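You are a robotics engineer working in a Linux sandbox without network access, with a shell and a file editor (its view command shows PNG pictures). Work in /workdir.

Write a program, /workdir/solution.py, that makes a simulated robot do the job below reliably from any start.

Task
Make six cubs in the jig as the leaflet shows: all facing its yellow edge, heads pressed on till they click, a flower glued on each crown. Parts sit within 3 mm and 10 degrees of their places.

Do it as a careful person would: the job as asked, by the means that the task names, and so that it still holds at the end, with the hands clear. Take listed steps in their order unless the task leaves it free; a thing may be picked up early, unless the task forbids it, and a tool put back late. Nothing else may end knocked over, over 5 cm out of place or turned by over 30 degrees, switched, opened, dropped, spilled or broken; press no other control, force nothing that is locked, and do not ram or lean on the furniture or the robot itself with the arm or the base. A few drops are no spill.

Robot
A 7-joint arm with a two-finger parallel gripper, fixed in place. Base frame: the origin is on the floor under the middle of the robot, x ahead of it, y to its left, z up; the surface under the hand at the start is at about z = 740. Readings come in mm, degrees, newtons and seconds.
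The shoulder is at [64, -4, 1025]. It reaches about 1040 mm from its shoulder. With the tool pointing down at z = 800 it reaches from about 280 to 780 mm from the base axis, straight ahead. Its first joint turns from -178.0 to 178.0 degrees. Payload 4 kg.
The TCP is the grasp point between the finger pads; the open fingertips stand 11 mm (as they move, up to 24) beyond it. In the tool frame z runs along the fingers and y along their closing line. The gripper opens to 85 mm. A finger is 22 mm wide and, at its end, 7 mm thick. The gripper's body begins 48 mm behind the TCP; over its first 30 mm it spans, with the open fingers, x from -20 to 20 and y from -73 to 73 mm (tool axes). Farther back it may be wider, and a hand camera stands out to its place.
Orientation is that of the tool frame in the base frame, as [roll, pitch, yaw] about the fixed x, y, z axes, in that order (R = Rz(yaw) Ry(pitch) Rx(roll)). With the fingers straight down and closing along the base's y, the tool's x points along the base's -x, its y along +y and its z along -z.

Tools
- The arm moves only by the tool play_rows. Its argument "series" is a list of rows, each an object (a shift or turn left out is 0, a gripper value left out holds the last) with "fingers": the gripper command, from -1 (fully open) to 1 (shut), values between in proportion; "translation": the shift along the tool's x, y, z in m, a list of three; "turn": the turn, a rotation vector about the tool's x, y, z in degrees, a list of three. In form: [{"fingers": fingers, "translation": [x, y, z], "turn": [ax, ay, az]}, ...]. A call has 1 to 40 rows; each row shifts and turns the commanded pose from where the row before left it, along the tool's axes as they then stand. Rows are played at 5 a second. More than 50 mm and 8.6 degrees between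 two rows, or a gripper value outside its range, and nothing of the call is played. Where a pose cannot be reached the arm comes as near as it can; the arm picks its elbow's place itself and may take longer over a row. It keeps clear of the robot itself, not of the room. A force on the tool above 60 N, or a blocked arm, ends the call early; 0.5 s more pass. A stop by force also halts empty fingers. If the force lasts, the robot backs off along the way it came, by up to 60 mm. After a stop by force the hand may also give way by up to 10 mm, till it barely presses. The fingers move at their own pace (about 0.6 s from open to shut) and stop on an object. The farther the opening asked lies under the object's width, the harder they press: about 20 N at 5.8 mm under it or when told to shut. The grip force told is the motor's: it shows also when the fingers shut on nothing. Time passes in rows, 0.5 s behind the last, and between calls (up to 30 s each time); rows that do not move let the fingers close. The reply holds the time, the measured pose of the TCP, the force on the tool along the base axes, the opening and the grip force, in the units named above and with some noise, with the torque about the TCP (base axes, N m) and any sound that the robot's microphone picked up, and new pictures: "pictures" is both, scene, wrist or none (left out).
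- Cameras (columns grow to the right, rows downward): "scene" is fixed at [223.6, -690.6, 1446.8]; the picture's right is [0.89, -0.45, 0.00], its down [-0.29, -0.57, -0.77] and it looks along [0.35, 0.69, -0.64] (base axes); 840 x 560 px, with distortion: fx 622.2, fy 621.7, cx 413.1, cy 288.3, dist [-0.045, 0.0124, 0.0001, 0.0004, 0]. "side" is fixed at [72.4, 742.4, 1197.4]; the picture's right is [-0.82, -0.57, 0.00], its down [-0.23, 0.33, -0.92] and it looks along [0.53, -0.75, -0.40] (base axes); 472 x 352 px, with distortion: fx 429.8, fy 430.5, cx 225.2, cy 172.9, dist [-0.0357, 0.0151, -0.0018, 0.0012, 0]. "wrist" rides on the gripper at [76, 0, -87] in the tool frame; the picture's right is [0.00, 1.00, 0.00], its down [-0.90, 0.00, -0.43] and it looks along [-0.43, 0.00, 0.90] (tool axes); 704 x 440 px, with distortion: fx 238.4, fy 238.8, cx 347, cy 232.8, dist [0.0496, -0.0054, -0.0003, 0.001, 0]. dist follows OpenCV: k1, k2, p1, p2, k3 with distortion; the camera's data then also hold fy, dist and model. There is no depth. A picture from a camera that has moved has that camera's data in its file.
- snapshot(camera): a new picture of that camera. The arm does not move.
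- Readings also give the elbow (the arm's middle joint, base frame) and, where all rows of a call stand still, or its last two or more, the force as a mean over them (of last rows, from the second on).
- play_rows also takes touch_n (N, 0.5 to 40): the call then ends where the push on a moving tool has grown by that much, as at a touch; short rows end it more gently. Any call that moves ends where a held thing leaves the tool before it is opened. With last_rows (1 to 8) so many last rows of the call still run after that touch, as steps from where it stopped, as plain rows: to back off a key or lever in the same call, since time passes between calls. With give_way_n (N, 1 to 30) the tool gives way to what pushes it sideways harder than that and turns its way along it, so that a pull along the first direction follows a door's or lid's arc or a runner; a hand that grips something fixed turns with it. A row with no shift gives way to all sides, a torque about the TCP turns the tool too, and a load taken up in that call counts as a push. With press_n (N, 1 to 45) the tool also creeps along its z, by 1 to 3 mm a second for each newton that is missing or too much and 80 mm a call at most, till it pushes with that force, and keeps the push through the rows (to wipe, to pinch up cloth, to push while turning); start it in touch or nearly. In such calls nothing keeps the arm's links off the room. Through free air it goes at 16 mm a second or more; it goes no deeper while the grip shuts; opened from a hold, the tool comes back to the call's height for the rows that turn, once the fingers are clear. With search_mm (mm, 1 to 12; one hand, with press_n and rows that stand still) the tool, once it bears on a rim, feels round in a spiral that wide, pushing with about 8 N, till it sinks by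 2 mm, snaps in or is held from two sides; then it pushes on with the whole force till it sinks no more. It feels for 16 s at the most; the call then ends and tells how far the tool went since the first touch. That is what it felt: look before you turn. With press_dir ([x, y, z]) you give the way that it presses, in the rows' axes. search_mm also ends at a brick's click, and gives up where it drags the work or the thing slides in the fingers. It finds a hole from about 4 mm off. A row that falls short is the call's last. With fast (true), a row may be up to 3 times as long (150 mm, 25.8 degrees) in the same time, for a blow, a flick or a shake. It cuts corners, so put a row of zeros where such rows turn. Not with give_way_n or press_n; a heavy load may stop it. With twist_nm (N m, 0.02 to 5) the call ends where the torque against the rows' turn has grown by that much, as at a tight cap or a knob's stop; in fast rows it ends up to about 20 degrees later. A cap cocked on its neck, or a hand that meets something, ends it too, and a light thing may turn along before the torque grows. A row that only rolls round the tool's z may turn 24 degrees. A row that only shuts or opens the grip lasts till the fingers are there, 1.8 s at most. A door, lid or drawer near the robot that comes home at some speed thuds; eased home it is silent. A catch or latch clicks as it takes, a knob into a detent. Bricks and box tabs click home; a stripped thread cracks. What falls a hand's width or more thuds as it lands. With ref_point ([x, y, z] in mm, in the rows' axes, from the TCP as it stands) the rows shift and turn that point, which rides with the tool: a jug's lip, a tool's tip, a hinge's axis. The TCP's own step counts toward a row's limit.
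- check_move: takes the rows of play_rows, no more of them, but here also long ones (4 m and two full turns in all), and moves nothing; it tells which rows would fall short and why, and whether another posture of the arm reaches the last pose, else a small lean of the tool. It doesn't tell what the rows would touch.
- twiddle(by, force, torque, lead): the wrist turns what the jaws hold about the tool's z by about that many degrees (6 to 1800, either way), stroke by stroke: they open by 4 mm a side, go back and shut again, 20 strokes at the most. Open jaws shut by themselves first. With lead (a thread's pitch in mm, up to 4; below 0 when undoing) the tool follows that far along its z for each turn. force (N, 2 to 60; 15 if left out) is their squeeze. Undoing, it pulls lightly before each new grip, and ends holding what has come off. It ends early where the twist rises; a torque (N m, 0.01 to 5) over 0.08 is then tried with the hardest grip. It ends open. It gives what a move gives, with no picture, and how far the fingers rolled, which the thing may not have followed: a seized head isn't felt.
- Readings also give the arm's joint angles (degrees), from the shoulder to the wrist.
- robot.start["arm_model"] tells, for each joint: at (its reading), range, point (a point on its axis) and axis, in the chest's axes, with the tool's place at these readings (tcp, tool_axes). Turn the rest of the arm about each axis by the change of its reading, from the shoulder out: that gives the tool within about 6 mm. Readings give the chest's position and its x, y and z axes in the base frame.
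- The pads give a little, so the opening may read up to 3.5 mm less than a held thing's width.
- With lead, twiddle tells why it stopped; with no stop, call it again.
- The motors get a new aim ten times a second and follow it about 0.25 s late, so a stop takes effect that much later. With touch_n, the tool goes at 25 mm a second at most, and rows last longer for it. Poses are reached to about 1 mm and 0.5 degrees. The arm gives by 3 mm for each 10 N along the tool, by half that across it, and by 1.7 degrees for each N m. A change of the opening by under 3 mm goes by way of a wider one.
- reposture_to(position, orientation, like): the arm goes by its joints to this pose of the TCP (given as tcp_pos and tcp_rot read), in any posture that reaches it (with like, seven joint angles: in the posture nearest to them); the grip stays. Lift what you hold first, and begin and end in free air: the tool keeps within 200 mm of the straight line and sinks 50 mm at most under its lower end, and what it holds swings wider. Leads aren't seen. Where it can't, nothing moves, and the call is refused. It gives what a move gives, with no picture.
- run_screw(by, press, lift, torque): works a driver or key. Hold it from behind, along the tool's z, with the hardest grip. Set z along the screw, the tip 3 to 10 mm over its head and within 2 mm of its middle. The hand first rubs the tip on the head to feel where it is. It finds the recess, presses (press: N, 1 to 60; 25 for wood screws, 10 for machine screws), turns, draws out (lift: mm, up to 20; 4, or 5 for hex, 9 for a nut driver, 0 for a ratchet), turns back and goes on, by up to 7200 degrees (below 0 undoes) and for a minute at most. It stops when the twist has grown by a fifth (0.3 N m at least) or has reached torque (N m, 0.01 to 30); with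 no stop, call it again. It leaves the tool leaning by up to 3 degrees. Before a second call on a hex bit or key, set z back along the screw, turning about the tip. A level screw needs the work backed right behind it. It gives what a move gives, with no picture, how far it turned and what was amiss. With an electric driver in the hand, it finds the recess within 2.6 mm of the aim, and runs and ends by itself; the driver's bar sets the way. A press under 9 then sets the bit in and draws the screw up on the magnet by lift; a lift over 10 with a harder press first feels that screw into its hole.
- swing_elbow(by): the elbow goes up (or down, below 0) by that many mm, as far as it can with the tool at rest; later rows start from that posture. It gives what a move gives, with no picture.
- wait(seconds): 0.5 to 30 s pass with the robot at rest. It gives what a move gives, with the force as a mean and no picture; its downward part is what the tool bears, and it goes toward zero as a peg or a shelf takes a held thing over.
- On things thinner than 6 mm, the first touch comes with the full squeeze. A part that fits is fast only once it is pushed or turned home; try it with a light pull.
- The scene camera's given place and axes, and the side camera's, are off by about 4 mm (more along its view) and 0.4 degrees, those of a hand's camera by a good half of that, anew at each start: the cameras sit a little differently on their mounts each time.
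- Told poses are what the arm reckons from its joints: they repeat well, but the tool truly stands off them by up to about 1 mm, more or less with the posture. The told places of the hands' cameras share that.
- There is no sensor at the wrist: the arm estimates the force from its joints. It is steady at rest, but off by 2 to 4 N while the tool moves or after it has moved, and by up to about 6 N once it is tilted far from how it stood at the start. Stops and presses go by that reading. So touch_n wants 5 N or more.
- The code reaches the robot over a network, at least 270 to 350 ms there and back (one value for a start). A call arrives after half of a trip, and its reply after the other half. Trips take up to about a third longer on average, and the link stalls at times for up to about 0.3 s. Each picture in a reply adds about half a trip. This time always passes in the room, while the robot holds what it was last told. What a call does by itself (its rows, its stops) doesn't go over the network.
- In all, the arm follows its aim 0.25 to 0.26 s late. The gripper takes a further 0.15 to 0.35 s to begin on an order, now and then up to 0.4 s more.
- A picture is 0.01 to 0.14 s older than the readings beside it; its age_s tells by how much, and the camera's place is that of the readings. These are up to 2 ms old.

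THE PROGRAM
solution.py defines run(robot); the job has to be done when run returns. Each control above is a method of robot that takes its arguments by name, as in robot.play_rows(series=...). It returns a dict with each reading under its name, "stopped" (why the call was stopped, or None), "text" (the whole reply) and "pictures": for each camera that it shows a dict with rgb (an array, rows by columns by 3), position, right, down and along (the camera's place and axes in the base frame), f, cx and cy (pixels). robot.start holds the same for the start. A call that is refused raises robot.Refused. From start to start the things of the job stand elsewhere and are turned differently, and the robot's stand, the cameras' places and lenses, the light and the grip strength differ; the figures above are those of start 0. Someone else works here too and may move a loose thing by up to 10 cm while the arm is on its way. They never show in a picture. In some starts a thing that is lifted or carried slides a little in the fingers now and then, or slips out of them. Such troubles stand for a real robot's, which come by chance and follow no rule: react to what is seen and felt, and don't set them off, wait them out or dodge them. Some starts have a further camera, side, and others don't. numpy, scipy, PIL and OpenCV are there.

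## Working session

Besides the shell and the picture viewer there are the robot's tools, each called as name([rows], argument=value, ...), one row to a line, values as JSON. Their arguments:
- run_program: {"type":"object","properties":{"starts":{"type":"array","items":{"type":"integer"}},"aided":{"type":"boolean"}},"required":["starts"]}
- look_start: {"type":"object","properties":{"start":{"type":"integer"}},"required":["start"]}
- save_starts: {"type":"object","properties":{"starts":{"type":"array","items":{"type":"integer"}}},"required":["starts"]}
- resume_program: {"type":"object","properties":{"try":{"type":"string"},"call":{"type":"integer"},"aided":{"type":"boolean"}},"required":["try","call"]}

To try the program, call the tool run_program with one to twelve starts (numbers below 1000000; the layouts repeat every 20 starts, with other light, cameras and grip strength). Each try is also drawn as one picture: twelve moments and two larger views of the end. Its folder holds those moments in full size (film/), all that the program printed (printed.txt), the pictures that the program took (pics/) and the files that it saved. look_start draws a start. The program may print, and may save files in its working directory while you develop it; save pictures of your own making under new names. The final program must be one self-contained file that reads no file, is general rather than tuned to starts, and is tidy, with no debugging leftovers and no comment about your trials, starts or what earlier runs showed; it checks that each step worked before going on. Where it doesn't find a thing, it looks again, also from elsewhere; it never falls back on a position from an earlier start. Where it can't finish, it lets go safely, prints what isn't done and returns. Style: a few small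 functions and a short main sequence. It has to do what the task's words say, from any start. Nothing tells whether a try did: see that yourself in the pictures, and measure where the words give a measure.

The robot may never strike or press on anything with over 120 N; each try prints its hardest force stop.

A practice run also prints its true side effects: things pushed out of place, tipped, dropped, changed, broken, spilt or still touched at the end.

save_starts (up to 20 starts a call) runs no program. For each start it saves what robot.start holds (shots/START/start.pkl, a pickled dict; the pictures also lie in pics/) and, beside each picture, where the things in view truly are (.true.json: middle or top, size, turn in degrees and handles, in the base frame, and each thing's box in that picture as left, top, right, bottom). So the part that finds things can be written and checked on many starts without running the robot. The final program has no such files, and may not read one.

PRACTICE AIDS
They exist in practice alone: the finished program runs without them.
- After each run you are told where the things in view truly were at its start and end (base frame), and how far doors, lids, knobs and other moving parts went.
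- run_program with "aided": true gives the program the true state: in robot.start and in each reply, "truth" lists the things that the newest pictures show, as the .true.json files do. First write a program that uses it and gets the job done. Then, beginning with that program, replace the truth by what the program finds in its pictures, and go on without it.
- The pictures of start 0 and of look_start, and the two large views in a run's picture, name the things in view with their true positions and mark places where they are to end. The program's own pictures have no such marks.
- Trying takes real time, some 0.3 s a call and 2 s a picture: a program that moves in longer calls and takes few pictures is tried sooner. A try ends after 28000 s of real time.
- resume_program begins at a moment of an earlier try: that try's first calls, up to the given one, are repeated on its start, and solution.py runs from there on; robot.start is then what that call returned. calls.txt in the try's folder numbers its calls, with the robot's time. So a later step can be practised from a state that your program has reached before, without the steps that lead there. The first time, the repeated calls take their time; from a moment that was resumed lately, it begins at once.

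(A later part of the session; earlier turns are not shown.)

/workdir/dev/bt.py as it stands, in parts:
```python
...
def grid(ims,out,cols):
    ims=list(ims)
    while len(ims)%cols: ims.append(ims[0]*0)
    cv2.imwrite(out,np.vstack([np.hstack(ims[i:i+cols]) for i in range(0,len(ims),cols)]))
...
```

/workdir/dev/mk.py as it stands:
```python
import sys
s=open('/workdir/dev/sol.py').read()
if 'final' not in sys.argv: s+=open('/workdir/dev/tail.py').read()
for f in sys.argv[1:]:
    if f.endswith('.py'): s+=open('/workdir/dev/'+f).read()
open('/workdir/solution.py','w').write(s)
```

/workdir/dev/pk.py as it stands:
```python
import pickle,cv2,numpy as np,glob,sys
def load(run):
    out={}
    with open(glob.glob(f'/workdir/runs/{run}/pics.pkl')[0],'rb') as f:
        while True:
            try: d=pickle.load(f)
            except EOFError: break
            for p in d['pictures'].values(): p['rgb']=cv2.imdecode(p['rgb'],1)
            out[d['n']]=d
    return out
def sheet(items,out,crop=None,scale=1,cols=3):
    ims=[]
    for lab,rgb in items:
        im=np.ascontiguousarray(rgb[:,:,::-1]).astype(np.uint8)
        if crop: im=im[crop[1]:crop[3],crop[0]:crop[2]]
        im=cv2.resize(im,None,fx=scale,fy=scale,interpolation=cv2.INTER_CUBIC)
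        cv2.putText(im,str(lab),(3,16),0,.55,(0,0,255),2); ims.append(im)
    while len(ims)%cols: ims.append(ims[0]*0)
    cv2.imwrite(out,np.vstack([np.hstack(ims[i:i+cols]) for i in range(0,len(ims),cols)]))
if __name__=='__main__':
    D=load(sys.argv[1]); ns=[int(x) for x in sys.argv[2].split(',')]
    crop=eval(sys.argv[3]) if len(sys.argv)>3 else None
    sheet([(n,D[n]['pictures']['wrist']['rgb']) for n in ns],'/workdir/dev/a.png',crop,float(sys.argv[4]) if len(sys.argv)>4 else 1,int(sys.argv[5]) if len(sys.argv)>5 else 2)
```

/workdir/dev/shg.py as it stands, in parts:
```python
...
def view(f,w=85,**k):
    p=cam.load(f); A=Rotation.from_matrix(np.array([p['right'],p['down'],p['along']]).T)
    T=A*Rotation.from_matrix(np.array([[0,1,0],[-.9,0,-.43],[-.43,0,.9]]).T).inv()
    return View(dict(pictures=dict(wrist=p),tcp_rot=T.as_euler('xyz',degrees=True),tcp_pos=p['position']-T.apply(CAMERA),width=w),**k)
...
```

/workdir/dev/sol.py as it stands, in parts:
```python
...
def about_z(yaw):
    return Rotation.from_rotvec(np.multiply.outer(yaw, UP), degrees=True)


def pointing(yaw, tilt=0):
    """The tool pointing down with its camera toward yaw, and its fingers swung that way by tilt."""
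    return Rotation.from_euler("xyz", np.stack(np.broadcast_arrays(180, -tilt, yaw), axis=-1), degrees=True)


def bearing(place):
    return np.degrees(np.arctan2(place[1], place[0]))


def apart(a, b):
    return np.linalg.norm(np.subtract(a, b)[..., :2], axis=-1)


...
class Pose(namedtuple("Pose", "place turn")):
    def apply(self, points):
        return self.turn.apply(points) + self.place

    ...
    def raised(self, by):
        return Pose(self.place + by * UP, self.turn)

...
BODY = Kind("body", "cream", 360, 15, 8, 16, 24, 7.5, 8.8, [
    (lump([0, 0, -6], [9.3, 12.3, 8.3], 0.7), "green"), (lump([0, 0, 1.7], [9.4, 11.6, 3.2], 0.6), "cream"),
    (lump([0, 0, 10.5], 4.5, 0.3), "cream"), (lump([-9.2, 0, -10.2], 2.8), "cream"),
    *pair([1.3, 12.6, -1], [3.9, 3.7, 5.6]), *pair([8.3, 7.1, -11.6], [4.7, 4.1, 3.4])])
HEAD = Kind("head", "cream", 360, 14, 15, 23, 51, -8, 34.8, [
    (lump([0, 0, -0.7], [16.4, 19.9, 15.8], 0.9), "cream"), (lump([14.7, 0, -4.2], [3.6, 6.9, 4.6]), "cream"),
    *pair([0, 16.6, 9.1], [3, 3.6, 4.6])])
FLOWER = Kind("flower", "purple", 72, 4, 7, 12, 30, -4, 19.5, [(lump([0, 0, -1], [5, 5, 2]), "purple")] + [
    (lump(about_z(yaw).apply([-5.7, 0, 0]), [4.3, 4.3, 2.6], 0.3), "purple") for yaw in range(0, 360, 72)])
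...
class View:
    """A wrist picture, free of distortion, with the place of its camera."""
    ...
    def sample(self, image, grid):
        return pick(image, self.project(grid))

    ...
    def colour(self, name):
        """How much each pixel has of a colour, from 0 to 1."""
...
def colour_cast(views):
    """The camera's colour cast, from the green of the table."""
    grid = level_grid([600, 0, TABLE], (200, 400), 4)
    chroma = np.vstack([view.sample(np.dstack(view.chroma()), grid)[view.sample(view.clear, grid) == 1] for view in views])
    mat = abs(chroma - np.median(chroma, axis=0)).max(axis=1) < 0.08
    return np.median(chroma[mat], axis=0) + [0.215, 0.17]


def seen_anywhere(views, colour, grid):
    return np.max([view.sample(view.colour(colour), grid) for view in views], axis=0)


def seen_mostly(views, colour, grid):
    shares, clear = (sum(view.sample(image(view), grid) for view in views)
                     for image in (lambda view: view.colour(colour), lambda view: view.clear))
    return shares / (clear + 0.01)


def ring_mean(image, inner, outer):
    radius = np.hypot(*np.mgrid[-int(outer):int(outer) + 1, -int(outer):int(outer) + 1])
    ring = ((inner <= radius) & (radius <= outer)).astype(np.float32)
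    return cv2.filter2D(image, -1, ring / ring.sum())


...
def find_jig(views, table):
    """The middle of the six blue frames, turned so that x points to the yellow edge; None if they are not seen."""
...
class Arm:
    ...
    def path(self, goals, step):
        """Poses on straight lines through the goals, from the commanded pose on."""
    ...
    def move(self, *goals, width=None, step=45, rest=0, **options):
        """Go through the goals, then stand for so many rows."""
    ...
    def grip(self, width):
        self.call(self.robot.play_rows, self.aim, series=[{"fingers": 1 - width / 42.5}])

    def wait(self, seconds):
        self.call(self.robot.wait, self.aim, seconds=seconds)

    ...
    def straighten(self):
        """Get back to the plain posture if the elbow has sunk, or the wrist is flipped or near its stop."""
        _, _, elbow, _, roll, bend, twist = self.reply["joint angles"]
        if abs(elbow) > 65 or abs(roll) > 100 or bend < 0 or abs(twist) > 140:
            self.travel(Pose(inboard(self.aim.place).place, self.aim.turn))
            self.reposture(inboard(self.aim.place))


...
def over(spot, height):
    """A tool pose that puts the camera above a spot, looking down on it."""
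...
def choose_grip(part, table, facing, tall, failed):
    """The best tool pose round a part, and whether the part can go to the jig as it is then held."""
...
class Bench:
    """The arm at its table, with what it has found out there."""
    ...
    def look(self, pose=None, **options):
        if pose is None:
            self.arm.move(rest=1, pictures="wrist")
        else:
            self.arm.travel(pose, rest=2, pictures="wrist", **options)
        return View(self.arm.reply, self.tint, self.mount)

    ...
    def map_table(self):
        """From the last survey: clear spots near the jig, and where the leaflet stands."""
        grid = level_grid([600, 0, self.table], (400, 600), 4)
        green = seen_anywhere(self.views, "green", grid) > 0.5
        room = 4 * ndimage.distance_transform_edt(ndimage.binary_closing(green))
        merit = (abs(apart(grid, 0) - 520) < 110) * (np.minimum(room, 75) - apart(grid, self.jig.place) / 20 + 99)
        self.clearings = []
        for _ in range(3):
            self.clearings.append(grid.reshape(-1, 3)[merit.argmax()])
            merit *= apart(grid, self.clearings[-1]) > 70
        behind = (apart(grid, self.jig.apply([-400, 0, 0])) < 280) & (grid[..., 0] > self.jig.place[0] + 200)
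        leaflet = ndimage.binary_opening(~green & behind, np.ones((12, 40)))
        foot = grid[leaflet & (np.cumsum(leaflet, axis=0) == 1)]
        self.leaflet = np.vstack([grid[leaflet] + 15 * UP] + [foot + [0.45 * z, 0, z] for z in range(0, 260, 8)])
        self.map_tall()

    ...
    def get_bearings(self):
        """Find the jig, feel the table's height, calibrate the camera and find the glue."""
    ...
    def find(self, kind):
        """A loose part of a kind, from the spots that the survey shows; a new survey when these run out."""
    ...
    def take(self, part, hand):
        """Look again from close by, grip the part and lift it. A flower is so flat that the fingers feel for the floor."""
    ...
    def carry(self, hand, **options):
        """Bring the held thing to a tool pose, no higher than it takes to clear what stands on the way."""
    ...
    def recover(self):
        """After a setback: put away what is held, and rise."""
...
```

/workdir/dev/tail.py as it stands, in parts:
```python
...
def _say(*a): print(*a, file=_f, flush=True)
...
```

View /workdir/dev/a.png

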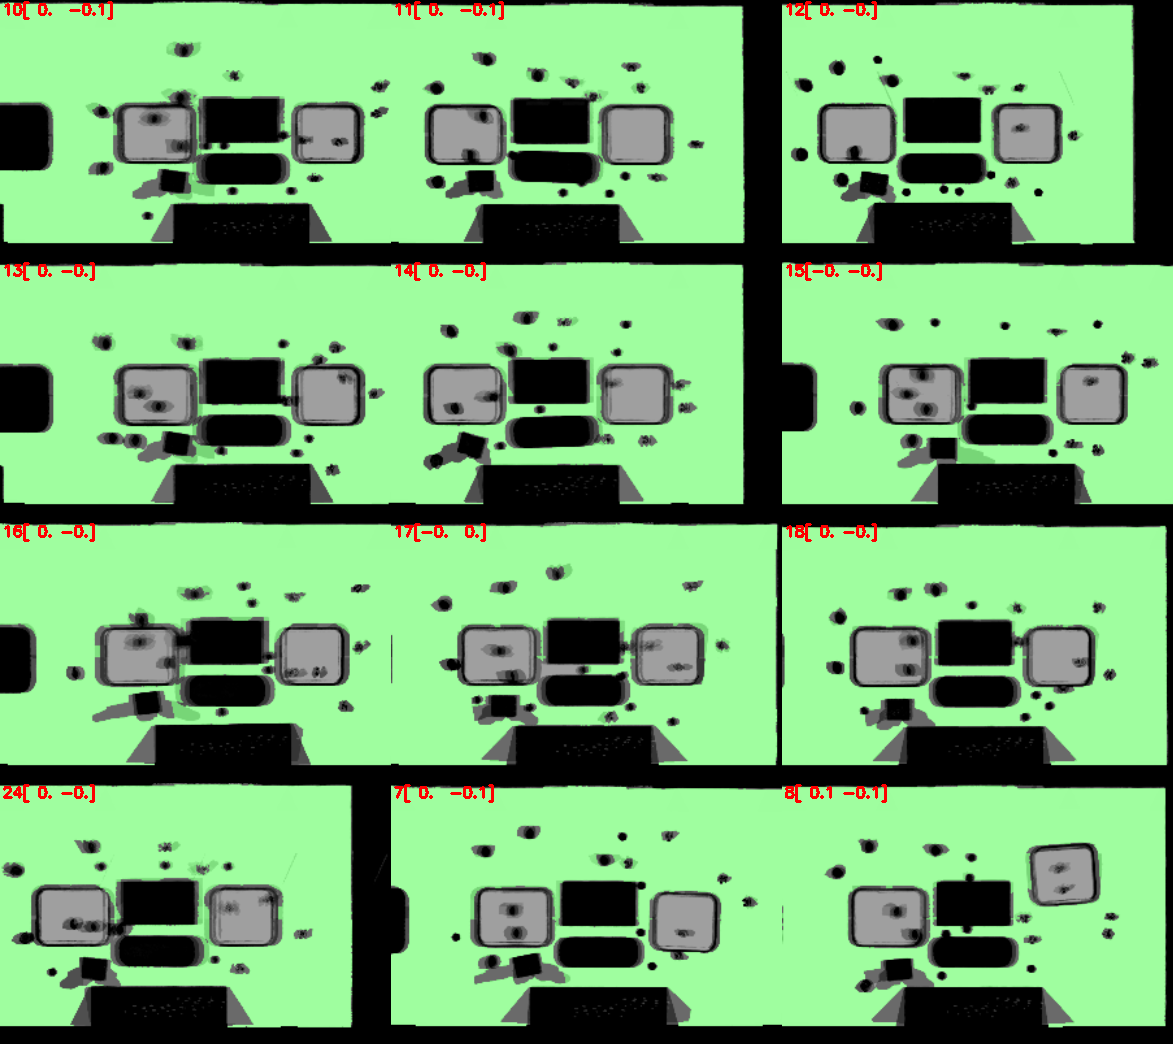

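```bash
cd /workdir/dev; python - <<'EOF'
s=open('sol.py').read()
a=s.index('def seen_anywhere'); b=s.index('def ring_mean(')
s=s[:a]+'''def seen_from_above(views, colour, grid):
    """How much of a colour the views show at each point of a grid."""
    shares = sum(view.sample(view.colour(colour), grid) for view in views)
    return shares / (sum(view.sample(view.clear, grid) for view in views) + 0.01)


'''+s[b:]
s=s.replace('''        green = seen_anywhere(self.views, "green", grid) > 0.5
        room = 4 * ndimage.distance_transform_edt(ndimage.binary_closing(green))
''','''        green = seen_from_above(self.views, "green", grid)
        regions, _ = ndimage.label(green > 0.7)
        room = 4 * ndimage.distance_transform_edt(regions == np.bincount(regions[regions > 0]).argmax())
''')
s=s.replace('binary_opening(~green & behind','binary_opening((green < 0.1) & behind').replace('seen_anywhere','seen_from_above')
open('sol.py','w').write(s)
EOF
cat > c4.py <<'EOF'
from bt import *
import glob,types
for run in sorted(glob.glob('/workdir/runs/018_*')):
    run=run.split('/')[-1]
    D=load(run); V=[View(D[n],(0,0),np.zeros(6)) for n in range(2,10)]
    t=colour_cast(V)
    for v in V: v.tint=t
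    jig=find_jig(V,740)
    b=Bench(types.SimpleNamespace(start=D[2])); b.views=V; b.jig=jig; b.map_table()
    old=re.findall(r'find_jig (.*)',open(f'/workdir/runs/{run}/dbg.txt').read())[0]
    print(run[9:],np.round(t*100),jig.place[:2],round(jig.yaw),old[8:28],old[-14:-6],[c[:2].tolist() for c in b.clearings],b.leaflet.min(0),b.leaflet.max(0))
EOF
python c4.py; python - <<'EOF'
import sys; sys.path.insert(0,'/workdir/dev')
from pk import *
D=load('018_start17'); 
for n in D:
    for t in D[n].get('truth',[]):
        if t['tilt']>90: print(n,t); break
    else: continue
    break
EOF
cat > x2.py <<'EOF'

def _run(robot):
    b = Bench(robot); b.get_bearings(); arm = b.arm
    rng = np.random.default_rng(int(abs(b.jig.place[1]) * 10)); used = []
    for kind in (FLOWER, BODY, HEAD):
        for i in range(6):
            try:
                part = b.find(kind)
                hand, _ = choose_grip(part, b.table, b.jig.yaw + rng.uniform(0, 360), b.tall, b.failed)
                b.take(part, hand)
                spot = about_z(-50 + 20 * i + 7 * (kind is BODY) - 7 * (kind is HEAD)).apply([370 + 25 * (kind is FLOWER), 0, 0]) + [0, 0, b.table]
                tilt = rng.choice([45, -25]); side = rng.choice([-90, 90])
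                b.carry(Pose(spot + [0, 0, rng.uniform(70, 130)], pointing(bearing(spot) + side, tilt)))
                arm.grip(60); b.held = None; arm.wait(1.5); arm.move(arm.aim.raised(100)); arm.straighten()
                b.look(over(spot, b.table + 270), width=85)
                T = [t for t in arm.reply['truth'] if kind.name in t['name']]
                t = min(T, key=lambda t: apart(t['centre'], spot) - 60 * (t['tilt'] > 15)); c = np.array(t['centre'])
                _say('DROP', kind.name, round(apart(c, spot)), c, t['tilt'], t['yaw'])
                if t['tilt'] > 10 and 300 < apart(c, 0) < 700:
                    b.look(over(c, b.table + 270)); _say('SAMPLE', _S['n'], kind.name, t['centre'], t['tilt'], t['yaw'])
                    for a in (-60, 60):
                        b.look(Pose(c + [0, 0, 80], pointing(bearing(c) + a)), height=850)
            except Setback:
                try: b.recover()
                except Setback: pass
print = _say
EOF
python mk.py x2.py
```

```text
10 [ 3. -7.] [574. 140.] 180 [574. , 140. , 759.5 (180.0), [[420.0, 208.0], [424.0, 280.0], [352.0, 228.0]] [ 828. -136.  740.] [1063.2  416.   996. ]
11 [ 3. -5.] [ 576. -108.] 180 [ 576. , -110. ,  75 (180.0), [[412.0, 36.0], [376.0, -428.0], [288.0, -360.0]] [ 832. -384.  740.] [1063.2  168.   996. ]
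205 {'name': 'large flower', 'centre': [769.0, -339.0, 744.0], 'size': [21.0, 20.0, 8.0], 'yaw': -71.0, 'tilt': 180, 'foot_top_z': [740.0, 748.0]}Traceback (most recent call last):
  File "/workdir/dev/c4.py", line 9, in <module>
    b=Bench(types.SimpleNamespace(start=D[2])); b.views=V; b.jig=jig; b.map_table()
                                                                      ~~~~~~~~~~~^^
  File "/workdir/dev/sol.py", line 595, in map_table
    merit = (abs(apart(grid, 0) - 520) < 110) * (np.minimum(room, 75) - apart(grid, self.jig.place) / 20 + 99)
                                                                                    ^^^^^^^^^^^^^^
AttributeError: 'NoneType' object has no attribute 'place'
```

```bash
cd /workdir/dev; python - <<'EOF'
s=open('sol.py').read()
a=s.index('def seen_from_above'); b=s.index('def ring_mean(')
s=s[:a]+'''def seen_anywhere(views, colour, grid):
    return np.max([view.sample(view.colour(colour), grid) for view in views], axis=0)


def seen_on_average(views, colour, grid):
    shares = sum(view.sample(view.colour(colour), grid) for view in views)
    return shares / (sum(view.sample(view.clear, grid) for view in views) + 0.01)


'''+s[b:]
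s=s.replace('seen_from_above(self.views','seen_on_average(self.views').replace('seen_from_above','seen_anywhere')
open('sol.py','w').write(s)
EOF
python c4.py; python mk.py x2.py
```

```text
10 [ 3. -7.] [574. 140.] 180 [574. , 140. , 759.5 (180.0), [[420.0, 208.0], [424.0, 280.0], [352.0, 228.0]] [ 828. -136.  740.] [1063.2  416.   996. ]
11 [ 3. -5.] [ 576. -110.] 180 [ 576. , -110. ,  75 (180.0), [[412.0, 36.0], [376.0, -428.0], [288.0, -360.0]] [ 832. -388.  740.] [1063.2  168.   996. ]
12 [ 3. -4.] [ 574. -104.] 180 [ 574. , -112. ,  75 (180.0), [[424.0, -140.0], [376.0, -192.0], [384.0, 156.0]] [ 824. -380.  740.] [1067.2  172.   996. ]
13 [ 1. -3.] [576. 142.] 180 [576. , 142. , 759.5 (180.0), [[428.0, 140.0], [412.0, 68.0], [392.0, 204.0]] [ 828. -136.  740.] [1063.2  420.   996. ]
14 [ 3. -2.] [ 574. -110.] 180 [ 574. , -110. ,  75 (180.0), [[428.0, 16.0], [392.0, -300.0], [320.0, -284.0]] [ 828. -388.  740.] [1063.2  168.   996. ]
15 [-1. -1.] [574.  88.] 180 [574. ,  88. , 759.5 (180.0), [[420.0, -4.0], [332.0, 244.0], [448.0, -72.0]] [ 828. -188.  740.] [1063.2  364.   996. ]
16 [ 2. -2.] [574.  92.] 180 [574. ,  92. , 759.5 (180.0), [[356.0, 236.0], [412.0, -120.0], [340.0, 308.0]] [ 824. -184.  740.] [1063.2  368.   996. ]
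17 [-4.  0.] [572. -10.] 180 [572. , -10. , 759.5 (180.0), [[420.0, 0.0], [420.0, 72.0], [436.0, 144.0]] [ 828. -288.  740.] [1063.2  268.   996. ]
18 [ 2. -3.] [576. -10.] 180 [576. , -10. , 759.5 (180.0), [[384.0, 160.0], [440.0, 208.0], [408.0, 56.0]] [ 832. -288.  740.] [1063.2  268.   996. ]
24 [ 4. -3.] [ 572. -112.] 180 [ 572. , -112. ,  75 (180.0), [[420.0, -188.0], [356.0, -220.0], [308.0, -272.0]] [ 828. -388.  740.] [1067.2  164.   996. ]
7 [ 1. -7.] [576.  36.] 180 [576. ,  38. , 759.5 (180.0), [[424.0, -44.0], [440.0, -116.0], [452.0, 232.0]] [ 828. -240.  740.] [1063.2  312.   996. ]
8 [ 6. -9.] [576. -14.] 180 [576. , -14. , 759.5 (180.0), [[424.0, 72.0], [440.0, -232.0], [356.0, -232.0]] [ 828. -292.  740.] [1067.2  264.   996. ]
```

run_program(starts=[8,10,11,16,17,18], aided=true)

```text
start 8: the program crashed; ended at 6 s after 1 calls; force stops 0; side effects: none; picture: runs/019_start8/film.png
truly, at the start (base frame, mm): large cub body middle [525.0, 261.0, 759.0], turned 110.0 degrees; large flower middle [647.0, -29.0, 744.0], turned 9.0 degrees; large cub body middle [677.0, 170.0, 755.0], turned 131.0 degrees; large flower middle [661.0, -94.0, 744.0], turned -84.0 degrees; large cub body middle [660.0, 398.0, 755.0], turned -174.0 degrees; large flower middle [428.0, -15.0, 744.0], turned 174.0 degrees; large cub body middle [612.0, 145.0, 755.0], turned 163.0 degrees; large flower middle [488.0, -22.0, 744.0], turned -75.0 degrees; large cub body middle [463.0, 247.0, 759.0], turned 116.0 degrees; large flower middle [767.0, 168.0, 744.0], turned -149.0 degrees; large cub body middle [609.0, 409.0, 755.0], turned -80.0 degrees; large flower middle [788.0, -107.0, 744.0], turned -164.0 degrees; large cub head middle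 [396.0, -327.0, 754.0], turned -35.0 degrees; large cub head middle [815.0, -338.0, 754.0], turned -91.0 degrees; large cub head middle [662.0, -188.0, 758.0], turned -134.0 degrees; large cub head middle [407.0, -126.0, 754.0], turned 75.0 degrees
truly, at the end (base frame, mm): large cub body middle [525.0, 261.0, 759.0], turned 110.0 degrees; large flower middle [647.0, -29.0, 744.0], turned 9.0 degrees; large cub body middle [677.0, 170.0, 755.0], turned 131.0 degrees; large flower middle [661.0, -94.0, 744.0], turned -84.0 degrees; large cub body middle [660.0, 398.0, 755.0], turned -174.0 degrees; large flower middle [428.0, -15.0, 744.0], turned 174.0 degrees; large cub body middle [612.0, 145.0, 755.0], turned 163.0 degrees; large flower middle [488.0, -22.0, 744.0], turned -75.0 degrees; large cub body middle [463.0, 247.0, 759.0], turned 116.0 degrees; large flower middle [767.0, 168.0, 744.0], turned -149.0 degrees; large cub body middle [609.0, 409.0, 755.0], turned -80.0 degrees; large flower middle [788.0, -107.0, 744.0], turned -164.0 degrees; large cub head middle [396.0, -327.0, 754.0], turned -35.0 degrees; large cub head middle [815.0, -338.0, 754.0], turned -91.0 degrees; large cub head middle [662.0, -188.0, 758.0], turned -134.0 degrees; large cub head middle [407.0, -126.0, 754.0], turned 75.0 degrees
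 File "solution.py", line 444, in reposture
    self.call(self.robot.reposture_to, pose, position=pose.place.tolist(),
    ~~~~~~~~~^^^^^^^^^^^^^^^^^^^^^^^^^^^^^^^^^^^^^^^^^^^^^^^^^^^^^^^^^^^^^
              orientation=pose.turn.as_euler("xyz", degrees=True).tolist(),
              ^^^^^^^^^^^^^^^^^^^^^^^^^^^^^^^^^^^^^^^^^^^^^^^^^^^^^^^^^^^^^
              like=[float(angle) for angle in (base, 35, elbow, 70, -elbow, 70, twist)])
              ^^^^^^^^^^^^^^^^^^^^^^^^^^^^^^^^^^^^^^^^^^^^^^^^^^^^^^^^^^^^^^^^^^^^^^^^^^
  File "solution.py", line 375, in call
    self.reply = control(**arguments)
                 ~~~~~~~^^^^^^^^^^^^^
  File "solution.py", line 944, in call
    _say(f"{_S['n']} t{r['time_s']:.0f} {'<'.join(st[:3])} n{len(k.get('series', []))}", np.array(r['tcp_pos']), np.array(r['tcp_rot']).round(), 'F', np.array(r['wrist_force']).round(), 'w', r['width'], r['gripper_force'], 'q', [int(x) for x in r['joint angles']], ('STOP' if 'as much as was asked' in r['stopped'] else r['stopped'][:60]) if r['stopped'] else '', {a: b for a, b in r.items() if a not in _KN and a != 'mean force' and not a.startswith('stopped')} or '')
    ~~~~^^^^^^^^^^^^^^^^^^^^^^^^^^^^^^^^^^^^^^^^^^^^^^^^^^^^^^^^^^^^^^^^^^^^^^^^^^^^^^^^^^^^^^^^^^^^^^^^^^^^^^^^^^^^^^^^^^^^^^^^^^^^^^^^^^^^^^^^^^^^^^^^^^^^^^^^^^^^^^^^^^^^^^^^^^^^^^^^^^^^^^^^^^^^^^^^^^^^^^^^^^^^^^^^^^^^^^^^^^^^^^^^^^^^^^^^^^^^^^^^^^^^^^^^^^^^^^^^^^^^^^^^^^^^^^^^^^^^^^^^^^^^^^^^^^^^^^^^^^^^^^^^^^^^^^^^^^^^^^^^^^^^^^^^^^^^^^^^^^^^^^^^^^^^^^^^^^^^^^^^^^^^^^^^^^^^^^^^^^^^^^^^^^^^^^^^^^^^^^^^^^^^^^^^^^^^^^^^^^^^^^^^^^^^^^^^^^^^^^^^^^^^^^^^^^^^^^^^^^^^^
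  File "solution.py", line 929, in _say
    def _say(*a): print(*a, file=_f, flush=True)
                  ~~~~~^^^^^^^^^^^^^^^^^^^^^^^^^
TypeError: _say() got an unexpected keyword argument 'file'

During handling of the above exception, another exception occurred:

Traceback (most recent call last):
  File "solution.py", line 1010, in run
    except Exception: _say(_tb.format_exc()); print(_tb.format_exc()[-600:])
                      ~~~~^^^^^^^^^^^^^^^^^^
  File "solution.py", line 929, in _say
    def _say(*a): print(*a, file=_f, flush=True)
                  ~~~~~^^^^^^^^^^^^^^^^^^^^^^^^^
TypeError: _say() got an unexpected keyword argument 'file'

start 10: the program crashed; ended at 6 s after 1 calls; force stops 0; side effects: none; picture: runs/019_start10/film.png
truly, at the start (base frame, mm): large cub body middle [470.0, 553.0, 755.0], turned -38.0 degrees; large flower middle [647.0, 87.0, 744.0], turned -13.0 degrees; large cub body middle [546.0, 548.0, 755.0], turned 76.0 degrees; large flower middle [648.0, 32.0, 744.0], turned 99.0 degrees; large cub body middle [631.0, 325.0, 759.0], turned 91.0 degrees; large flower middle [614.0, 269.0, 744.0], turned 50.0 degrees; large cub body middle [743.0, 362.0, 755.0], turned 93.0 degrees; large flower middle [783.0, 291.0, 744.0], turned -19.0 degrees; large cub body middle [636.0, 433.0, 759.0], turned 74.0 degrees; large flower middle [783.0, 114.0, 744.0], turned 22.0 degrees; large cub body middle [436.0, 118.0, 755.0], turned -170.0 degrees; large flower middle [859.0, -148.0, 744.0], turned 163.0 degrees; large cub head middle [358.0, -35.0, 754.0], turned -35.0 degrees; large cub head middle [542.0, -284.0, 754.0], turned 72.0 degrees; large cub head middle [564.0, -128.0, 758.0], turned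 -82.0 degrees; large cub head middle [649.0, -45.0, 758.0], turned 12.0 degrees
truly, at the end (base frame, mm): large cub body middle [470.0, 553.0, 755.0], turned -38.0 degrees; large flower middle [647.0, 87.0, 744.0], turned -13.0 degrees; large cub body middle [546.0, 548.0, 755.0], turned 76.0 degrees; large flower middle [648.0, 32.0, 744.0], turned 99.0 degrees; large cub body middle [631.0, 325.0, 759.0], turned 91.0 degrees; large flower middle [614.0, 269.0, 744.0], turned 50.0 degrees; large cub body middle [743.0, 362.0, 755.0], turned 93.0 degrees; large flower middle [783.0, 291.0, 744.0], turned -19.0 degrees; large cub body middle [636.0, 433.0, 759.0], turned 74.0 degrees; large flower middle [783.0, 114.0, 744.0], turned 22.0 degrees; large cub body middle [436.0, 118.0, 755.0], turned -170.0 degrees; large flower middle [859.0, -148.0, 744.0], turned 163.0 degrees; large cub head middle [358.0, -35.0, 754.0], turned -35.0 degrees; large cub head middle [542.0, -284.0, 754.0], turned 72.0 degrees; large cub head middle [564.0, -128.0, 758.0], turned -82.0 degrees; large cub head middle [649.0, -45.0, 758.0], turned 12.0 degrees
 File "solution.py", line 444, in reposture
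    self.call(self.robot.reposture_to, pose, position=pose.place.tolist(),
    ~~~~~~~~~^^^^^^^^^^^^^^^^^^^^^^^^^^^^^^^^^^^^^^^^^^^^^^^^^^^^^^^^^^^^^
              orientation=pose.turn.as_euler("xyz", degrees=True).tolist(),
              ^^^^^^^^^^^^^^^^^^^^^^^^^^^^^^^^^^^^^^^^^^^^^^^^^^^^^^^^^^^^^
              like=[float(angle) for angle in (base, 35, elbow, 70, -elbow, 70, twist)])
              ^^^^^^^^^^^^^^^^^^^^^^^^^^^^^^^^^^^^^^^^^^^^^^^^^^^^^^^^^^^^^^^^^^^^^^^^^^
  File "solution.py", line 375, in call
    self.reply = control(**arguments)
                 ~~~~~~~^^^^^^^^^^^^^
  File "solution.py", line 944, in call
    _say(f"{_S['n']} t{r['time_s']:.0f} {'<'.join(st[:3])} n{len(k.get('series', []))}", np.array(r['tcp_pos']), np.array(r['tcp_rot']).round(), 'F', np.array(r['wrist_force']).round(), 'w', r['width'], r['gripper_force'], 'q', [int(x) for x in r['joint angles']], ('STOP' if 'as much as was asked' in r['stopped'] else r['stopped'][:60]) if r['stopped'] else '', {a: b for a, b in r.items() if a not in _KN and a != 'mean force' and not a.startswith('stopped')} or '')
    ~~~~^^^^^^^^^^^^^^^^^^^^^^^^^^^^^^^^^^^^^^^^^^^^^^^^^^^^^^^^^^^^^^^^^^^^^^^^^^^^^^^^^^^^^^^^^^^^^^^^^^^^^^^^^^^^^^^^^^^^^^^^^^^^^^^^^^^^^^^^^^^^^^^^^^^^^^^^^^^^^^^^^^^^^^^^^^^^^^^^^^^^^^^^^^^^^^^^^^^^^^^^^^^^^^^^^^^^^^^^^^^^^^^^^^^^^^^^^^^^^^^^^^^^^^^^^^^^^^^^^^^^^^^^^^^^^^^^^^^^^^^^^^^^^^^^^^^^^^^^^^^^^^^^^^^^^^^^^^^^^^^^^^^^^^^^^^^^^^^^^^^^^^^^^^^^^^^^^^^^^^^^^^^^^^^^^^^^^^^^^^^^^^^^^^^^^^^^^^^^^^^^^^^^^^^^^^^^^^^^^^^^^^^^^^^^^^^^^^^^^^^^^^^^^^^^^^^^^^^^^^^^^
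  File "solution.py", line 929, in _say
    def _say(*a): print(*a, file=_f, flush=True)
                  ~~~~~^^^^^^^^^^^^^^^^^^^^^^^^^
TypeError: _say() got an unexpected keyword argument 'file'

During handling of the above exception, another exception occurred:

Traceback (most recent call last):
  File "solution.py", line 1010, in run
    except Exception: _say(_tb.format_exc()); print(_tb.format_exc()[-600:])
                      ~~~~^^^^^^^^^^^^^^^^^^
  File "solution.py", line 929, in _say
    def _say(*a): print(*a, file=_f, flush=True)
                  ~~~~~^^^^^^^^^^^^^^^^^^^^^^^^^
TypeError: _say() got an unexpected keyword argument 'file'

start 11: the program crashed; ended at 10 s after 1 calls; force stops 0; side effects: none; picture: runs/019_start11/film.png
truly, at the start (base frame, mm): large cub body middle [641.0, 330.0, 755.0], turned -86.0 degrees; large flower middle [736.0, 118.0, 744.0], turned 166.0 degrees; large cub body middle [452.0, -44.0, 755.0], turned 58.0 degrees; large flower middle [728.0, -109.0, 748.0], turned -77.0 degrees; large cub body middle [737.0, 212.0, 755.0], turned 58.0 degrees; large flower middle [787.0, -73.0, 744.0], turned 97.0 degrees; large cub body middle [404.0, 136.0, 755.0], turned 90.0 degrees; large cub body middle [468.0, 164.0, 755.0], turned 164.0 degrees; large flower middle [673.0, -229.0, 744.0], turned -105.0 degrees; large cub body middle [495.0, 23.0, 755.0], turned 15.0 degrees; large flower middle [789.0, 70.0, 744.0], turned 84.0 degrees; large cub head middle [672.0, -351.0, 758.0], turned -152.0 degrees; large cub head middle [554.0, -314.0, 758.0], turned -136.0 degrees; large cub head middle [752.0, -453.0, 754.0], turned -120.0 degrees; large cub head middle [383.0, -305.0, 754.0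], turned 49.0 degrees; large cub head middle [470.0, -459.0, 754.0], turned -84.0 degrees
truly, at the end (base frame, mm): large cub body middle [641.0, 330.0, 755.0], turned -86.0 degrees; large flower middle [736.0, 118.0, 744.0], turned 166.0 degrees; large cub body middle [452.0, -44.0, 755.0], turned 58.0 degrees; large flower middle [728.0, -109.0, 748.0], turned -77.0 degrees; large cub body middle [737.0, 212.0, 755.0], turned 58.0 degrees; large flower middle [787.0, -73.0, 744.0], turned 97.0 degrees; large cub body middle [404.0, 136.0, 755.0], turned 90.0 degrees; large cub body middle [468.0, 164.0, 755.0], turned 164.0 degrees; large flower middle [673.0, -229.0, 744.0], turned -105.0 degrees; large cub body middle [495.0, 23.0, 755.0], turned 15.0 degrees; large flower middle [789.0, 70.0, 744.0], turned 84.0 degrees; large cub head middle [672.0, -351.0, 758.0], turned -152.0 degrees; large cub head middle [554.0, -314.0, 758.0], turned -136.0 degrees; large cub head middle [752.0, -453.0, 754.0], turned -120.0 degrees; large cub head middle [383.0, -305.0, 754.0], turned 49.0 degrees; large cub head middle [470.0, -459.0, 754.0], turned -84.0 degrees
 File "solution.py", line 444, in reposture
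    self.call(self.robot.reposture_to, pose, position=pose.place.tolist(),
    ~~~~~~~~~^^^^^^^^^^^^^^^^^^^^^^^^^^^^^^^^^^^^^^^^^^^^^^^^^^^^^^^^^^^^^
              orientation=pose.turn.as_euler("xyz", degrees=True).tolist(),
              ^^^^^^^^^^^^^^^^^^^^^^^^^^^^^^^^^^^^^^^^^^^^^^^^^^^^^^^^^^^^^
              like=[float(angle) for angle in (base, 35, elbow, 70, -elbow, 70, twist)])
              ^^^^^^^^^^^^^^^^^^^^^^^^^^^^^^^^^^^^^^^^^^^^^^^^^^^^^^^^^^^^^^^^^^^^^^^^^^
  File "solution.py", line 375, in call
    self.reply = control(**arguments)
                 ~~~~~~~^^^^^^^^^^^^^
  File "solution.py", line 944, in call
    _say(f"{_S['n']} t{r['time_s']:.0f} {'<'.join(st[:3])} n{len(k.get('series', []))}", np.array(r['tcp_pos']), np.array(r['tcp_rot']).round(), 'F', np.array(r['wrist_force']).round(), 'w', r['width'], r['gripper_force'], 'q', [int(x) for x in r['joint angles']], ('STOP' if 'as much as was asked' in r['stopped'] else r['stopped'][:60]) if r['stopped'] else '', {a: b for a, b in r.items() if a not in _KN and a != 'mean force' and not a.startswith('stopped')} or '')
    ~~~~^^^^^^^^^^^^^^^^^^^^^^^^^^^^^^^^^^^^^^^^^^^^^^^^^^^^^^^^^^^^^^^^^^^^^^^^^^^^^^^^^^^^^^^^^^^^^^^^^^^^^^^^^^^^^^^^^^^^^^^^^^^^^^^^^^^^^^^^^^^^^^^^^^^^^^^^^^^^^^^^^^^^^^^^^^^^^^^^^^^^^^^^^^^^^^^^^^^^^^^^^^^^^^^^^^^^^^^^^^^^^^^^^^^^^^^^^^^^^^^^^^^^^^^^^^^^^^^^^^^^^^^^^^^^^^^^^^^^^^^^^^^^^^^^^^^^^^^^^^^^^^^^^^^^^^^^^^^^^^^^^^^^^^^^^^^^^^^^^^^^^^^^^^^^^^^^^^^^^^^^^^^^^^^^^^^^^^^^^^^^^^^^^^^^^^^^^^^^^^^^^^^^^^^^^^^^^^^^^^^^^^^^^^^^^^^^^^^^^^^^^^^^^^^^^^^^^^^^^^^^^
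  File "solution.py", line 929, in _say
    def _say(*a): print(*a, file=_f, flush=True)
                  ~~~~~^^^^^^^^^^^^^^^^^^^^^^^^^
TypeError: _say() got an unexpected keyword argument 'file'

During handling of the above exception, another exception occurred:

Traceback (most recent call last):
  File "solution.py", line 1010, in run
    except Exception: _say(_tb.format_exc()); print(_tb.format_exc()[-600:])
                      ~~~~^^^^^^^^^^^^^^^^^^
  File "solution.py", line 929, in _say
    def _say(*a): print(*a, file=_f, flush=True)
                  ~~~~~^^^^^^^^^^^^^^^^^^^^^^^^^
TypeError: _say() got an unexpected keyword argument 'file'

start 16: the program crashed; ended at 6 s after 1 calls; force stops 0; side effects: none; picture: runs/019_start16/film.png
truly, at the start (base frame, mm): large cub body middle [662.0, 370.0, 759.0], turned -14.0 degrees; large flower middle [655.0, 219.0, 744.0], turned 117.0 degrees; large cub body middle [585.0, 492.0, 755.0], turned -25.0 degrees; large flower middle [612.0, 223.0, 744.0], turned -27.0 degrees; large cub body middle [664.0, 287.0, 759.0], turned -51.0 degrees; large flower middle [451.0, 170.0, 744.0], turned 4.0 degrees; large cub body middle [763.0, 447.0, 755.0], turned -146.0 degrees; large flower middle [399.0, 144.0, 744.0], turned -113.0 degrees; large cub body middle [433.0, 292.0, 755.0], turned 62.0 degrees; large flower middle [781.0, 79.0, 744.0], turned 62.0 degrees; large cub body middle [409.0, 487.0, 755.0], turned -60.0 degrees; large flower middle [699.0, 64.0, 748.0], turned 161.0 degrees; large cub head middle [664.0, -366.0, 754.0], turned 23.0 degrees; large cub head middle [424.0, -5.0, 754.0], turned -162.0 degrees; large cub head middle [499.0, -168.0, 754.0], turned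 19.0 degrees; large cub head middle [569.0, -172.0, 758.0], turned 115.0 degrees
truly, at the end (base frame, mm): large cub body middle [662.0, 370.0, 759.0], turned -14.0 degrees; large flower middle [655.0, 219.0, 744.0], turned 117.0 degrees; large cub body middle [585.0, 492.0, 755.0], turned -25.0 degrees; large flower middle [612.0, 223.0, 744.0], turned -27.0 degrees; large cub body middle [664.0, 287.0, 759.0], turned -51.0 degrees; large flower middle [451.0, 170.0, 744.0], turned 4.0 degrees; large cub body middle [763.0, 447.0, 755.0], turned -146.0 degrees; large flower middle [399.0, 144.0, 744.0], turned -113.0 degrees; large cub body middle [433.0, 292.0, 755.0], turned 62.0 degrees; large flower middle [781.0, 79.0, 744.0], turned 62.0 degrees; large cub body middle [409.0, 487.0, 755.0], turned -60.0 degrees; large flower middle [699.0, 64.0, 748.0], turned 161.0 degrees; large cub head middle [664.0, -366.0, 754.0], turned 23.0 degrees; large cub head middle [424.0, -5.0, 754.0], turned -162.0 degrees; large cub head middle [499.0, -168.0, 754.0], turned 19.0 degrees; large cub head middle [569.0, -172.0, 758.0], turned 115.0 degrees
 File "solution.py", line 444, in reposture
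    self.call(self.robot.reposture_to, pose, position=pose.place.tolist(),
    ~~~~~~~~~^^^^^^^^^^^^^^^^^^^^^^^^^^^^^^^^^^^^^^^^^^^^^^^^^^^^^^^^^^^^^
              orientation=pose.turn.as_euler("xyz", degrees=True).tolist(),
              ^^^^^^^^^^^^^^^^^^^^^^^^^^^^^^^^^^^^^^^^^^^^^^^^^^^^^^^^^^^^^
              like=[float(angle) for angle in (base, 35, elbow, 70, -elbow, 70, twist)])
              ^^^^^^^^^^^^^^^^^^^^^^^^^^^^^^^^^^^^^^^^^^^^^^^^^^^^^^^^^^^^^^^^^^^^^^^^^^
  File "solution.py", line 375, in call
    self.reply = control(**arguments)
                 ~~~~~~~^^^^^^^^^^^^^
  File "solution.py", line 944, in call
    _say(f"{_S['n']} t{r['time_s']:.0f} {'<'.join(st[:3])} n{len(k.get('series', []))}", np.array(r['tcp_pos']), np.array(r['tcp_rot']).round(), 'F', np.array(r['wrist_force']).round(), 'w', r['width'], r['gripper_force'], 'q', [int(x) for x in r['joint angles']], ('STOP' if 'as much as was asked' in r['stopped'] else r['stopped'][:60]) if r['stopped'] else '', {a: b for a, b in r.items() if a not in _KN and a != 'mean force' and not a.startswith('stopped')} or '')
    ~~~~^^^^^^^^^^^^^^^^^^^^^^^^^^^^^^^^^^^^^^^^^^^^^^^^^^^^^^^^^^^^^^^^^^^^^^^^^^^^^^^^^^^^^^^^^^^^^^^^^^^^^^^^^^^^^^^^^^^^^^^^^^^^^^^^^^^^^^^^^^^^^^^^^^^^^^^^^^^^^^^^^^^^^^^^^^^^^^^^^^^^^^^^^^^^^^^^^^^^^^^^^^^^^^^^^^^^^^^^^^^^^^^^^^^^^^^^^^^^^^^^^^^^^^^^^^^^^^^^^^^^^^^^^^^^^^^^^^^^^^^^^^^^^^^^^^^^^^^^^^^^^^^^^^^^^^^^^^^^^^^^^^^^^^^^^^^^^^^^^^^^^^^^^^^^^^^^^^^^^^^^^^^^^^^^^^^^^^^^^^^^^^^^^^^^^^^^^^^^^^^^^^^^^^^^^^^^^^^^^^^^^^^^^^^^^^^^^^^^^^^^^^^^^^^^^^^^^^^^^^^^^
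  File "solution.py", line 929, in _say
    def _say(*a): print(*a, file=_f, flush=True)
                  ~~~~~^^^^^^^^^^^^^^^^^^^^^^^^^
TypeError: _say() got an unexpected keyword argument 'file'

During handling of the above exception, another exception occurred:

Traceback (most recent call last):
  File "solution.py", line 1010, in run
    except Exception: _say(_tb.format_exc()); print(_tb.format_exc()[-600:])
                      ~~~~^^^^^^^^^^^^^^^^^^
  File "solution.py", line 929, in _say
    def _say(*a): print(*a, file=_f, flush=True)
                  ~~~~~^^^^^^^^^^^^^^^^^^^^^^^^^
TypeError: _say() got an unexpected keyword argument 'file'

start 17: the program crashed; ended at 6 s after 1 calls; force stops 0; side effects: none; picture: runs/019_start17/film.png
truly, at the start (base frame, mm): large cub body middle [648.0, 274.0, 759.0], turned -98.0 degrees; large flower middle [811.0, 261.0, 744.0], turned -34.0 degrees; large cub body middle [400.0, 316.0, 755.0], turned 70.0 degrees; large flower middle [654.0, -11.0, 744.0], turned 43.0 degrees; large cub body middle [584.0, 120.0, 755.0], turned -20.0 degrees; large flower middle [768.0, -174.0, 744.0], turned -155.0 degrees; large cub body middle [792.0, 72.0, 755.0], turned -179.0 degrees; large flower middle [672.0, 111.0, 744.0], turned 128.0 degrees; large cub body middle [580.0, 409.0, 755.0], turned -156.0 degrees; large flower middle [766.0, 134.0, 744.0], turned -140.0 degrees; large cub body middle [581.0, 190.0, 759.0], turned 111.0 degrees; large flower middle [744.0, -333.0, 744.0], turned -136.0 degrees; large cub head middle [363.0, -89.0, 754.0], turned 168.0 degrees; large cub head middle [638.0, -409.0, 754.0], turned -111.0 degrees; large cub head middle [456.0, -433.0,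 754.0], turned -92.0 degrees; large cub head middle [671.0, -223.0, 758.0], turned -126.0 degrees
truly, at the end (base frame, mm): large cub body middle [648.0, 274.0, 759.0], turned -98.0 degrees; large flower middle [811.0, 261.0, 744.0], turned -34.0 degrees; large cub body middle [400.0, 316.0, 755.0], turned 70.0 degrees; large flower middle [654.0, -11.0, 744.0], turned 43.0 degrees; large cub body middle [584.0, 120.0, 755.0], turned -20.0 degrees; large flower middle [768.0, -174.0, 744.0], turned -155.0 degrees; large cub body middle [792.0, 72.0, 755.0], turned -179.0 degrees; large flower middle [672.0, 111.0, 744.0], turned 128.0 degrees; large cub body middle [580.0, 409.0, 755.0], turned -156.0 degrees; large flower middle [766.0, 134.0, 744.0], turned -140.0 degrees; large cub body middle [581.0, 190.0, 759.0], turned 111.0 degrees; large flower middle [744.0, -333.0, 744.0], turned -136.0 degrees; large cub head middle [363.0, -89.0, 754.0], turned 168.0 degrees; large cub head middle [638.0, -409.0, 754.0], turned -111.0 degrees; large cub head middle [456.0, -433.0, 754.0], turned -92.0 degrees; large cub head middle [671.0, -223.0, 758.0], turned -126.0 degrees
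 File "solution.py", line 444, in reposture
    self.call(self.robot.reposture_to, pose, position=pose.place.tolist(),
    ~~~~~~~~~^^^^^^^^^^^^^^^^^^^^^^^^^^^^^^^^^^^^^^^^^^^^^^^^^^^^^^^^^^^^^
              orientation=pose.turn.as_euler("xyz", degrees=True).tolist(),
              ^^^^^^^^^^^^^^^^^^^^^^^^^^^^^^^^^^^^^^^^^^^^^^^^^^^^^^^^^^^^^
              like=[float(angle) for angle in (base, 35, elbow, 70, -elbow, 70, twist)])
              ^^^^^^^^^^^^^^^^^^^^^^^^^^^^^^^^^^^^^^^^^^^^^^^^^^^^^^^^^^^^^^^^^^^^^^^^^^
  File "solution.py", line 375, in call
    self.reply = control(**arguments)
                 ~~~~~~~^^^^^^^^^^^^^
  File "solution.py", line 944, in call
    _say(f"{_S['n']} t{r['time_s']:.0f} {'<'.join(st[:3])} n{len(k.get('series', []))}", np.array(r['tcp_pos']), np.array(r['tcp_rot']).round(), 'F', np.array(r['wrist_force']).round(), 'w', r['width'], r['gripper_force'], 'q', [int(x) for x in r['joint angles']], ('STOP' if 'as much as was asked' in r['stopped'] else r['stopped'][:60]) if r['stopped'] else '', {a: b for a, b in r.items() if a not in _KN and a != 'mean force' and not a.startswith('stopped')} or '')
    ~~~~^^^^^^^^^^^^^^^^^^^^^^^^^^^^^^^^^^^^^^^^^^^^^^^^^^^^^^^^^^^^^^^^^^^^^^^^^^^^^^^^^^^^^^^^^^^^^^^^^^^^^^^^^^^^^^^^^^^^^^^^^^^^^^^^^^^^^^^^^^^^^^^^^^^^^^^^^^^^^^^^^^^^^^^^^^^^^^^^^^^^^^^^^^^^^^^^^^^^^^^^^^^^^^^^^^^^^^^^^^^^^^^^^^^^^^^^^^^^^^^^^^^^^^^^^^^^^^^^^^^^^^^^^^^^^^^^^^^^^^^^^^^^^^^^^^^^^^^^^^^^^^^^^^^^^^^^^^^^^^^^^^^^^^^^^^^^^^^^^^^^^^^^^^^^^^^^^^^^^^^^^^^^^^^^^^^^^^^^^^^^^^^^^^^^^^^^^^^^^^^^^^^^^^^^^^^^^^^^^^^^^^^^^^^^^^^^^^^^^^^^^^^^^^^^^^^^^^^^^^^^^
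  File "solution.py", line 929, in _say
    def _say(*a): print(*a, file=_f, flush=True)
                  ~~~~~^^^^^^^^^^^^^^^^^^^^^^^^^
TypeError: _say() got an unexpected keyword argument 'file'

During handling of the above exception, another exception occurred:

Traceback (most recent call last):
  File "solution.py", line 1010, in run
    except Exception: _say(_tb.format_exc()); print(_tb.format_exc()[-600:])
                      ~~~~^^^^^^^^^^^^^^^^^^
  File "solution.py", line 929, in _say
    def _say(*a): print(*a, file=_f, flush=True)
                  ~~~~~^^^^^^^^^^^^^^^^^^^^^^^^^
TypeError: _say() got an unexpected keyword argument 'file'

start 18: the program crashed; ended at 7 s after 1 calls; force stops 0; side effects: none; picture: runs/019_start18/film.png
truly, at the start (base frame, mm): large cub body middle [464.0, 120.0, 755.0], turned -161.0 degrees; large flower middle [794.0, 145.0, 744.0], turned -80.0 degrees; large cub body middle [463.0, 367.0, 755.0], turned 12.0 degrees; large flower middle [761.0, 218.0, 744.0], turned 1.0 degrees; large cub body middle [630.0, 308.0, 759.0], turned 39.0 degrees; large flower middle [715.0, 93.0, 748.0], turned 4.0 degrees; large cub body middle [710.0, 256.0, 755.0], turned -84.0 degrees; large flower middle [453.0, -18.0, 744.0], turned 130.0 degrees; large cub body middle [565.0, 127.0, 755.0], turned -27.0 degrees; large flower middle [728.0, 177.0, 744.0], turned 78.0 degrees; large cub body middle [666.0, 399.0, 755.0], turned 173.0 degrees; large flower middle [774.0, -349.0, 744.0], turned 91.0 degrees; large cub head middle [643.0, -429.0, 754.0], turned -147.0 degrees; large cub head middle [421.0, -234.0, 754.0], turned 137.0 degrees; large cub head middle [652.0, -210.0, 758.0], turned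 37.0 degrees; large cub head middle [408.0, -130.0, 754.0], turned -160.0 degrees
truly, at the end (base frame, mm): large cub body middle [464.0, 120.0, 755.0], turned -161.0 degrees; large flower middle [794.0, 145.0, 744.0], turned -80.0 degrees; large cub body middle [463.0, 367.0, 755.0], turned 12.0 degrees; large flower middle [761.0, 218.0, 744.0], turned 1.0 degrees; large cub body middle [630.0, 308.0, 759.0], turned 39.0 degrees; large flower middle [715.0, 93.0, 748.0], turned 4.0 degrees; large cub body middle [710.0, 256.0, 755.0], turned -84.0 degrees; large flower middle [453.0, -18.0, 744.0], turned 130.0 degrees; large cub body middle [565.0, 127.0, 755.0], turned -27.0 degrees; large flower middle [728.0, 177.0, 744.0], turned 78.0 degrees; large cub body middle [666.0, 399.0, 755.0], turned 173.0 degrees; large flower middle [774.0, -349.0, 744.0], turned 91.0 degrees; large cub head middle [643.0, -429.0, 754.0], turned -147.0 degrees; large cub head middle [421.0, -234.0, 754.0], turned 137.0 degrees; large cub head middle [652.0, -210.0, 758.0], turned 37.0 degrees; large cub head middle [408.0, -130.0, 754.0], turned -160.0 degrees
 File "solution.py", line 444, in reposture
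    self.call(self.robot.reposture_to, pose, position=pose.place.tolist(),
    ~~~~~~~~~^^^^^^^^^^^^^^^^^^^^^^^^^^^^^^^^^^^^^^^^^^^^^^^^^^^^^^^^^^^^^
              orientation=pose.turn.as_euler("xyz", degrees=True).tolist(),
              ^^^^^^^^^^^^^^^^^^^^^^^^^^^^^^^^^^^^^^^^^^^^^^^^^^^^^^^^^^^^^
              like=[float(angle) for angle in (base, 35, elbow, 70, -elbow, 70, twist)])
              ^^^^^^^^^^^^^^^^^^^^^^^^^^^^^^^^^^^^^^^^^^^^^^^^^^^^^^^^^^^^^^^^^^^^^^^^^^
  File "solution.py", line 375, in call
    self.reply = control(**arguments)
                 ~~~~~~~^^^^^^^^^^^^^
  File "solution.py", line 944, in call
    _say(f"{_S['n']} t{r['time_s']:.0f} {'<'.join(st[:3])} n{len(k.get('series', []))}", np.array(r['tcp_pos']), np.array(r['tcp_rot']).round(), 'F', np.array(r['wrist_force']).round(), 'w', r['width'], r['gripper_force'], 'q', [int(x) for x in r['joint angles']], ('STOP' if 'as much as was asked' in r['stopped'] else r['stopped'][:60]) if r['stopped'] else '', {a: b for a, b in r.items() if a not in _KN and a != 'mean force' and not a.startswith('stopped')} or '')
    ~~~~^^^^^^^^^^^^^^^^^^^^^^^^^^^^^^^^^^^^^^^^^^^^^^^^^^^^^^^^^^^^^^^^^^^^^^^^^^^^^^^^^^^^^^^^^^^^^^^^^^^^^^^^^^^^^^^^^^^^^^^^^^^^^^^^^^^^^^^^^^^^^^^^^^^^^^^^^^^^^^^^^^^^^^^^^^^^^^^^^^^^^^^^^^^^^^^^^^^^^^^^^^^^^^^^^^^^^^^^^^^^^^^^^^^^^^^^^^^^^^^^^^^^^^^^^^^^^^^^^^^^^^^^^^^^^^^^^^^^^^^^^^^^^^^^^^^^^^^^^^^^^^^^^^^^^^^^^^^^^^^^^^^^^^^^^^^^^^^^^^^^^^^^^^^^^^^^^^^^^^^^^^^^^^^^^^^^^^^^^^^^^^^^^^^^^^^^^^^^^^^^^^^^^^^^^^^^^^^^^^^^^^^^^^^^^^^^^^^^^^^^^^^^^^^^^^^^^^^^^^^^^
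  File "solution.py", line 929, in _say
    def _say(*a): print(*a, file=_f, flush=True)
                  ~~~~~^^^^^^^^^^^^^^^^^^^^^^^^^
TypeError: _say() got an unexpected keyword argument 'file'

During handling of the above exception, another exception occurred:

Traceback (most recent call last):
  File "solution.py", line 1010, in run
    except Exception: _say(_tb.format_exc()); print(_tb.format_exc()[-600:])
                      ~~~~^^^^^^^^^^^^^^^^^^
  File "solution.py", line 929, in _say
    def _say(*a): print(*a, file=_f, flush=True)
                  ~~~~~^^^^^^^^^^^^^^^^^^^^^^^^^
TypeError: _say() got an unexpected keyword argument 'file'
```

```bash
cd /workdir/dev; sed -i 's/^print = _say$/import builtins as _b\ndef print(*a, **k): _b.print(*a, file=_f, flush=True)/' x2.py; python mk.py x2.py; mkdir -p /tmp/dry; cd /tmp/dry; python - <<'EOF'
import runpy,types,sys
sys.path.insert(0,'/workdir/dev'); from pk import load
D=load('018_start14')
class R:
    start=D[2]; Refused=KeyError; n=1
    def reposture_to(s,**k): return D[2]
    def play_rows(s,**k):
        s.n+=1; return D.get(s.n,D[2])
runpy.run_path('/workdir/solution.py')['run'](R())
EOF
tail -5 dbg.txt | cut -c1-200
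```

```text
  File "/workdir/solution.py", line 632, in get_bearings
    raise Setback("the table is not felt where it is seen")
<run_path>.Setback: the table is not felt where it is seen

calls 11 time 8.2 real 2
```

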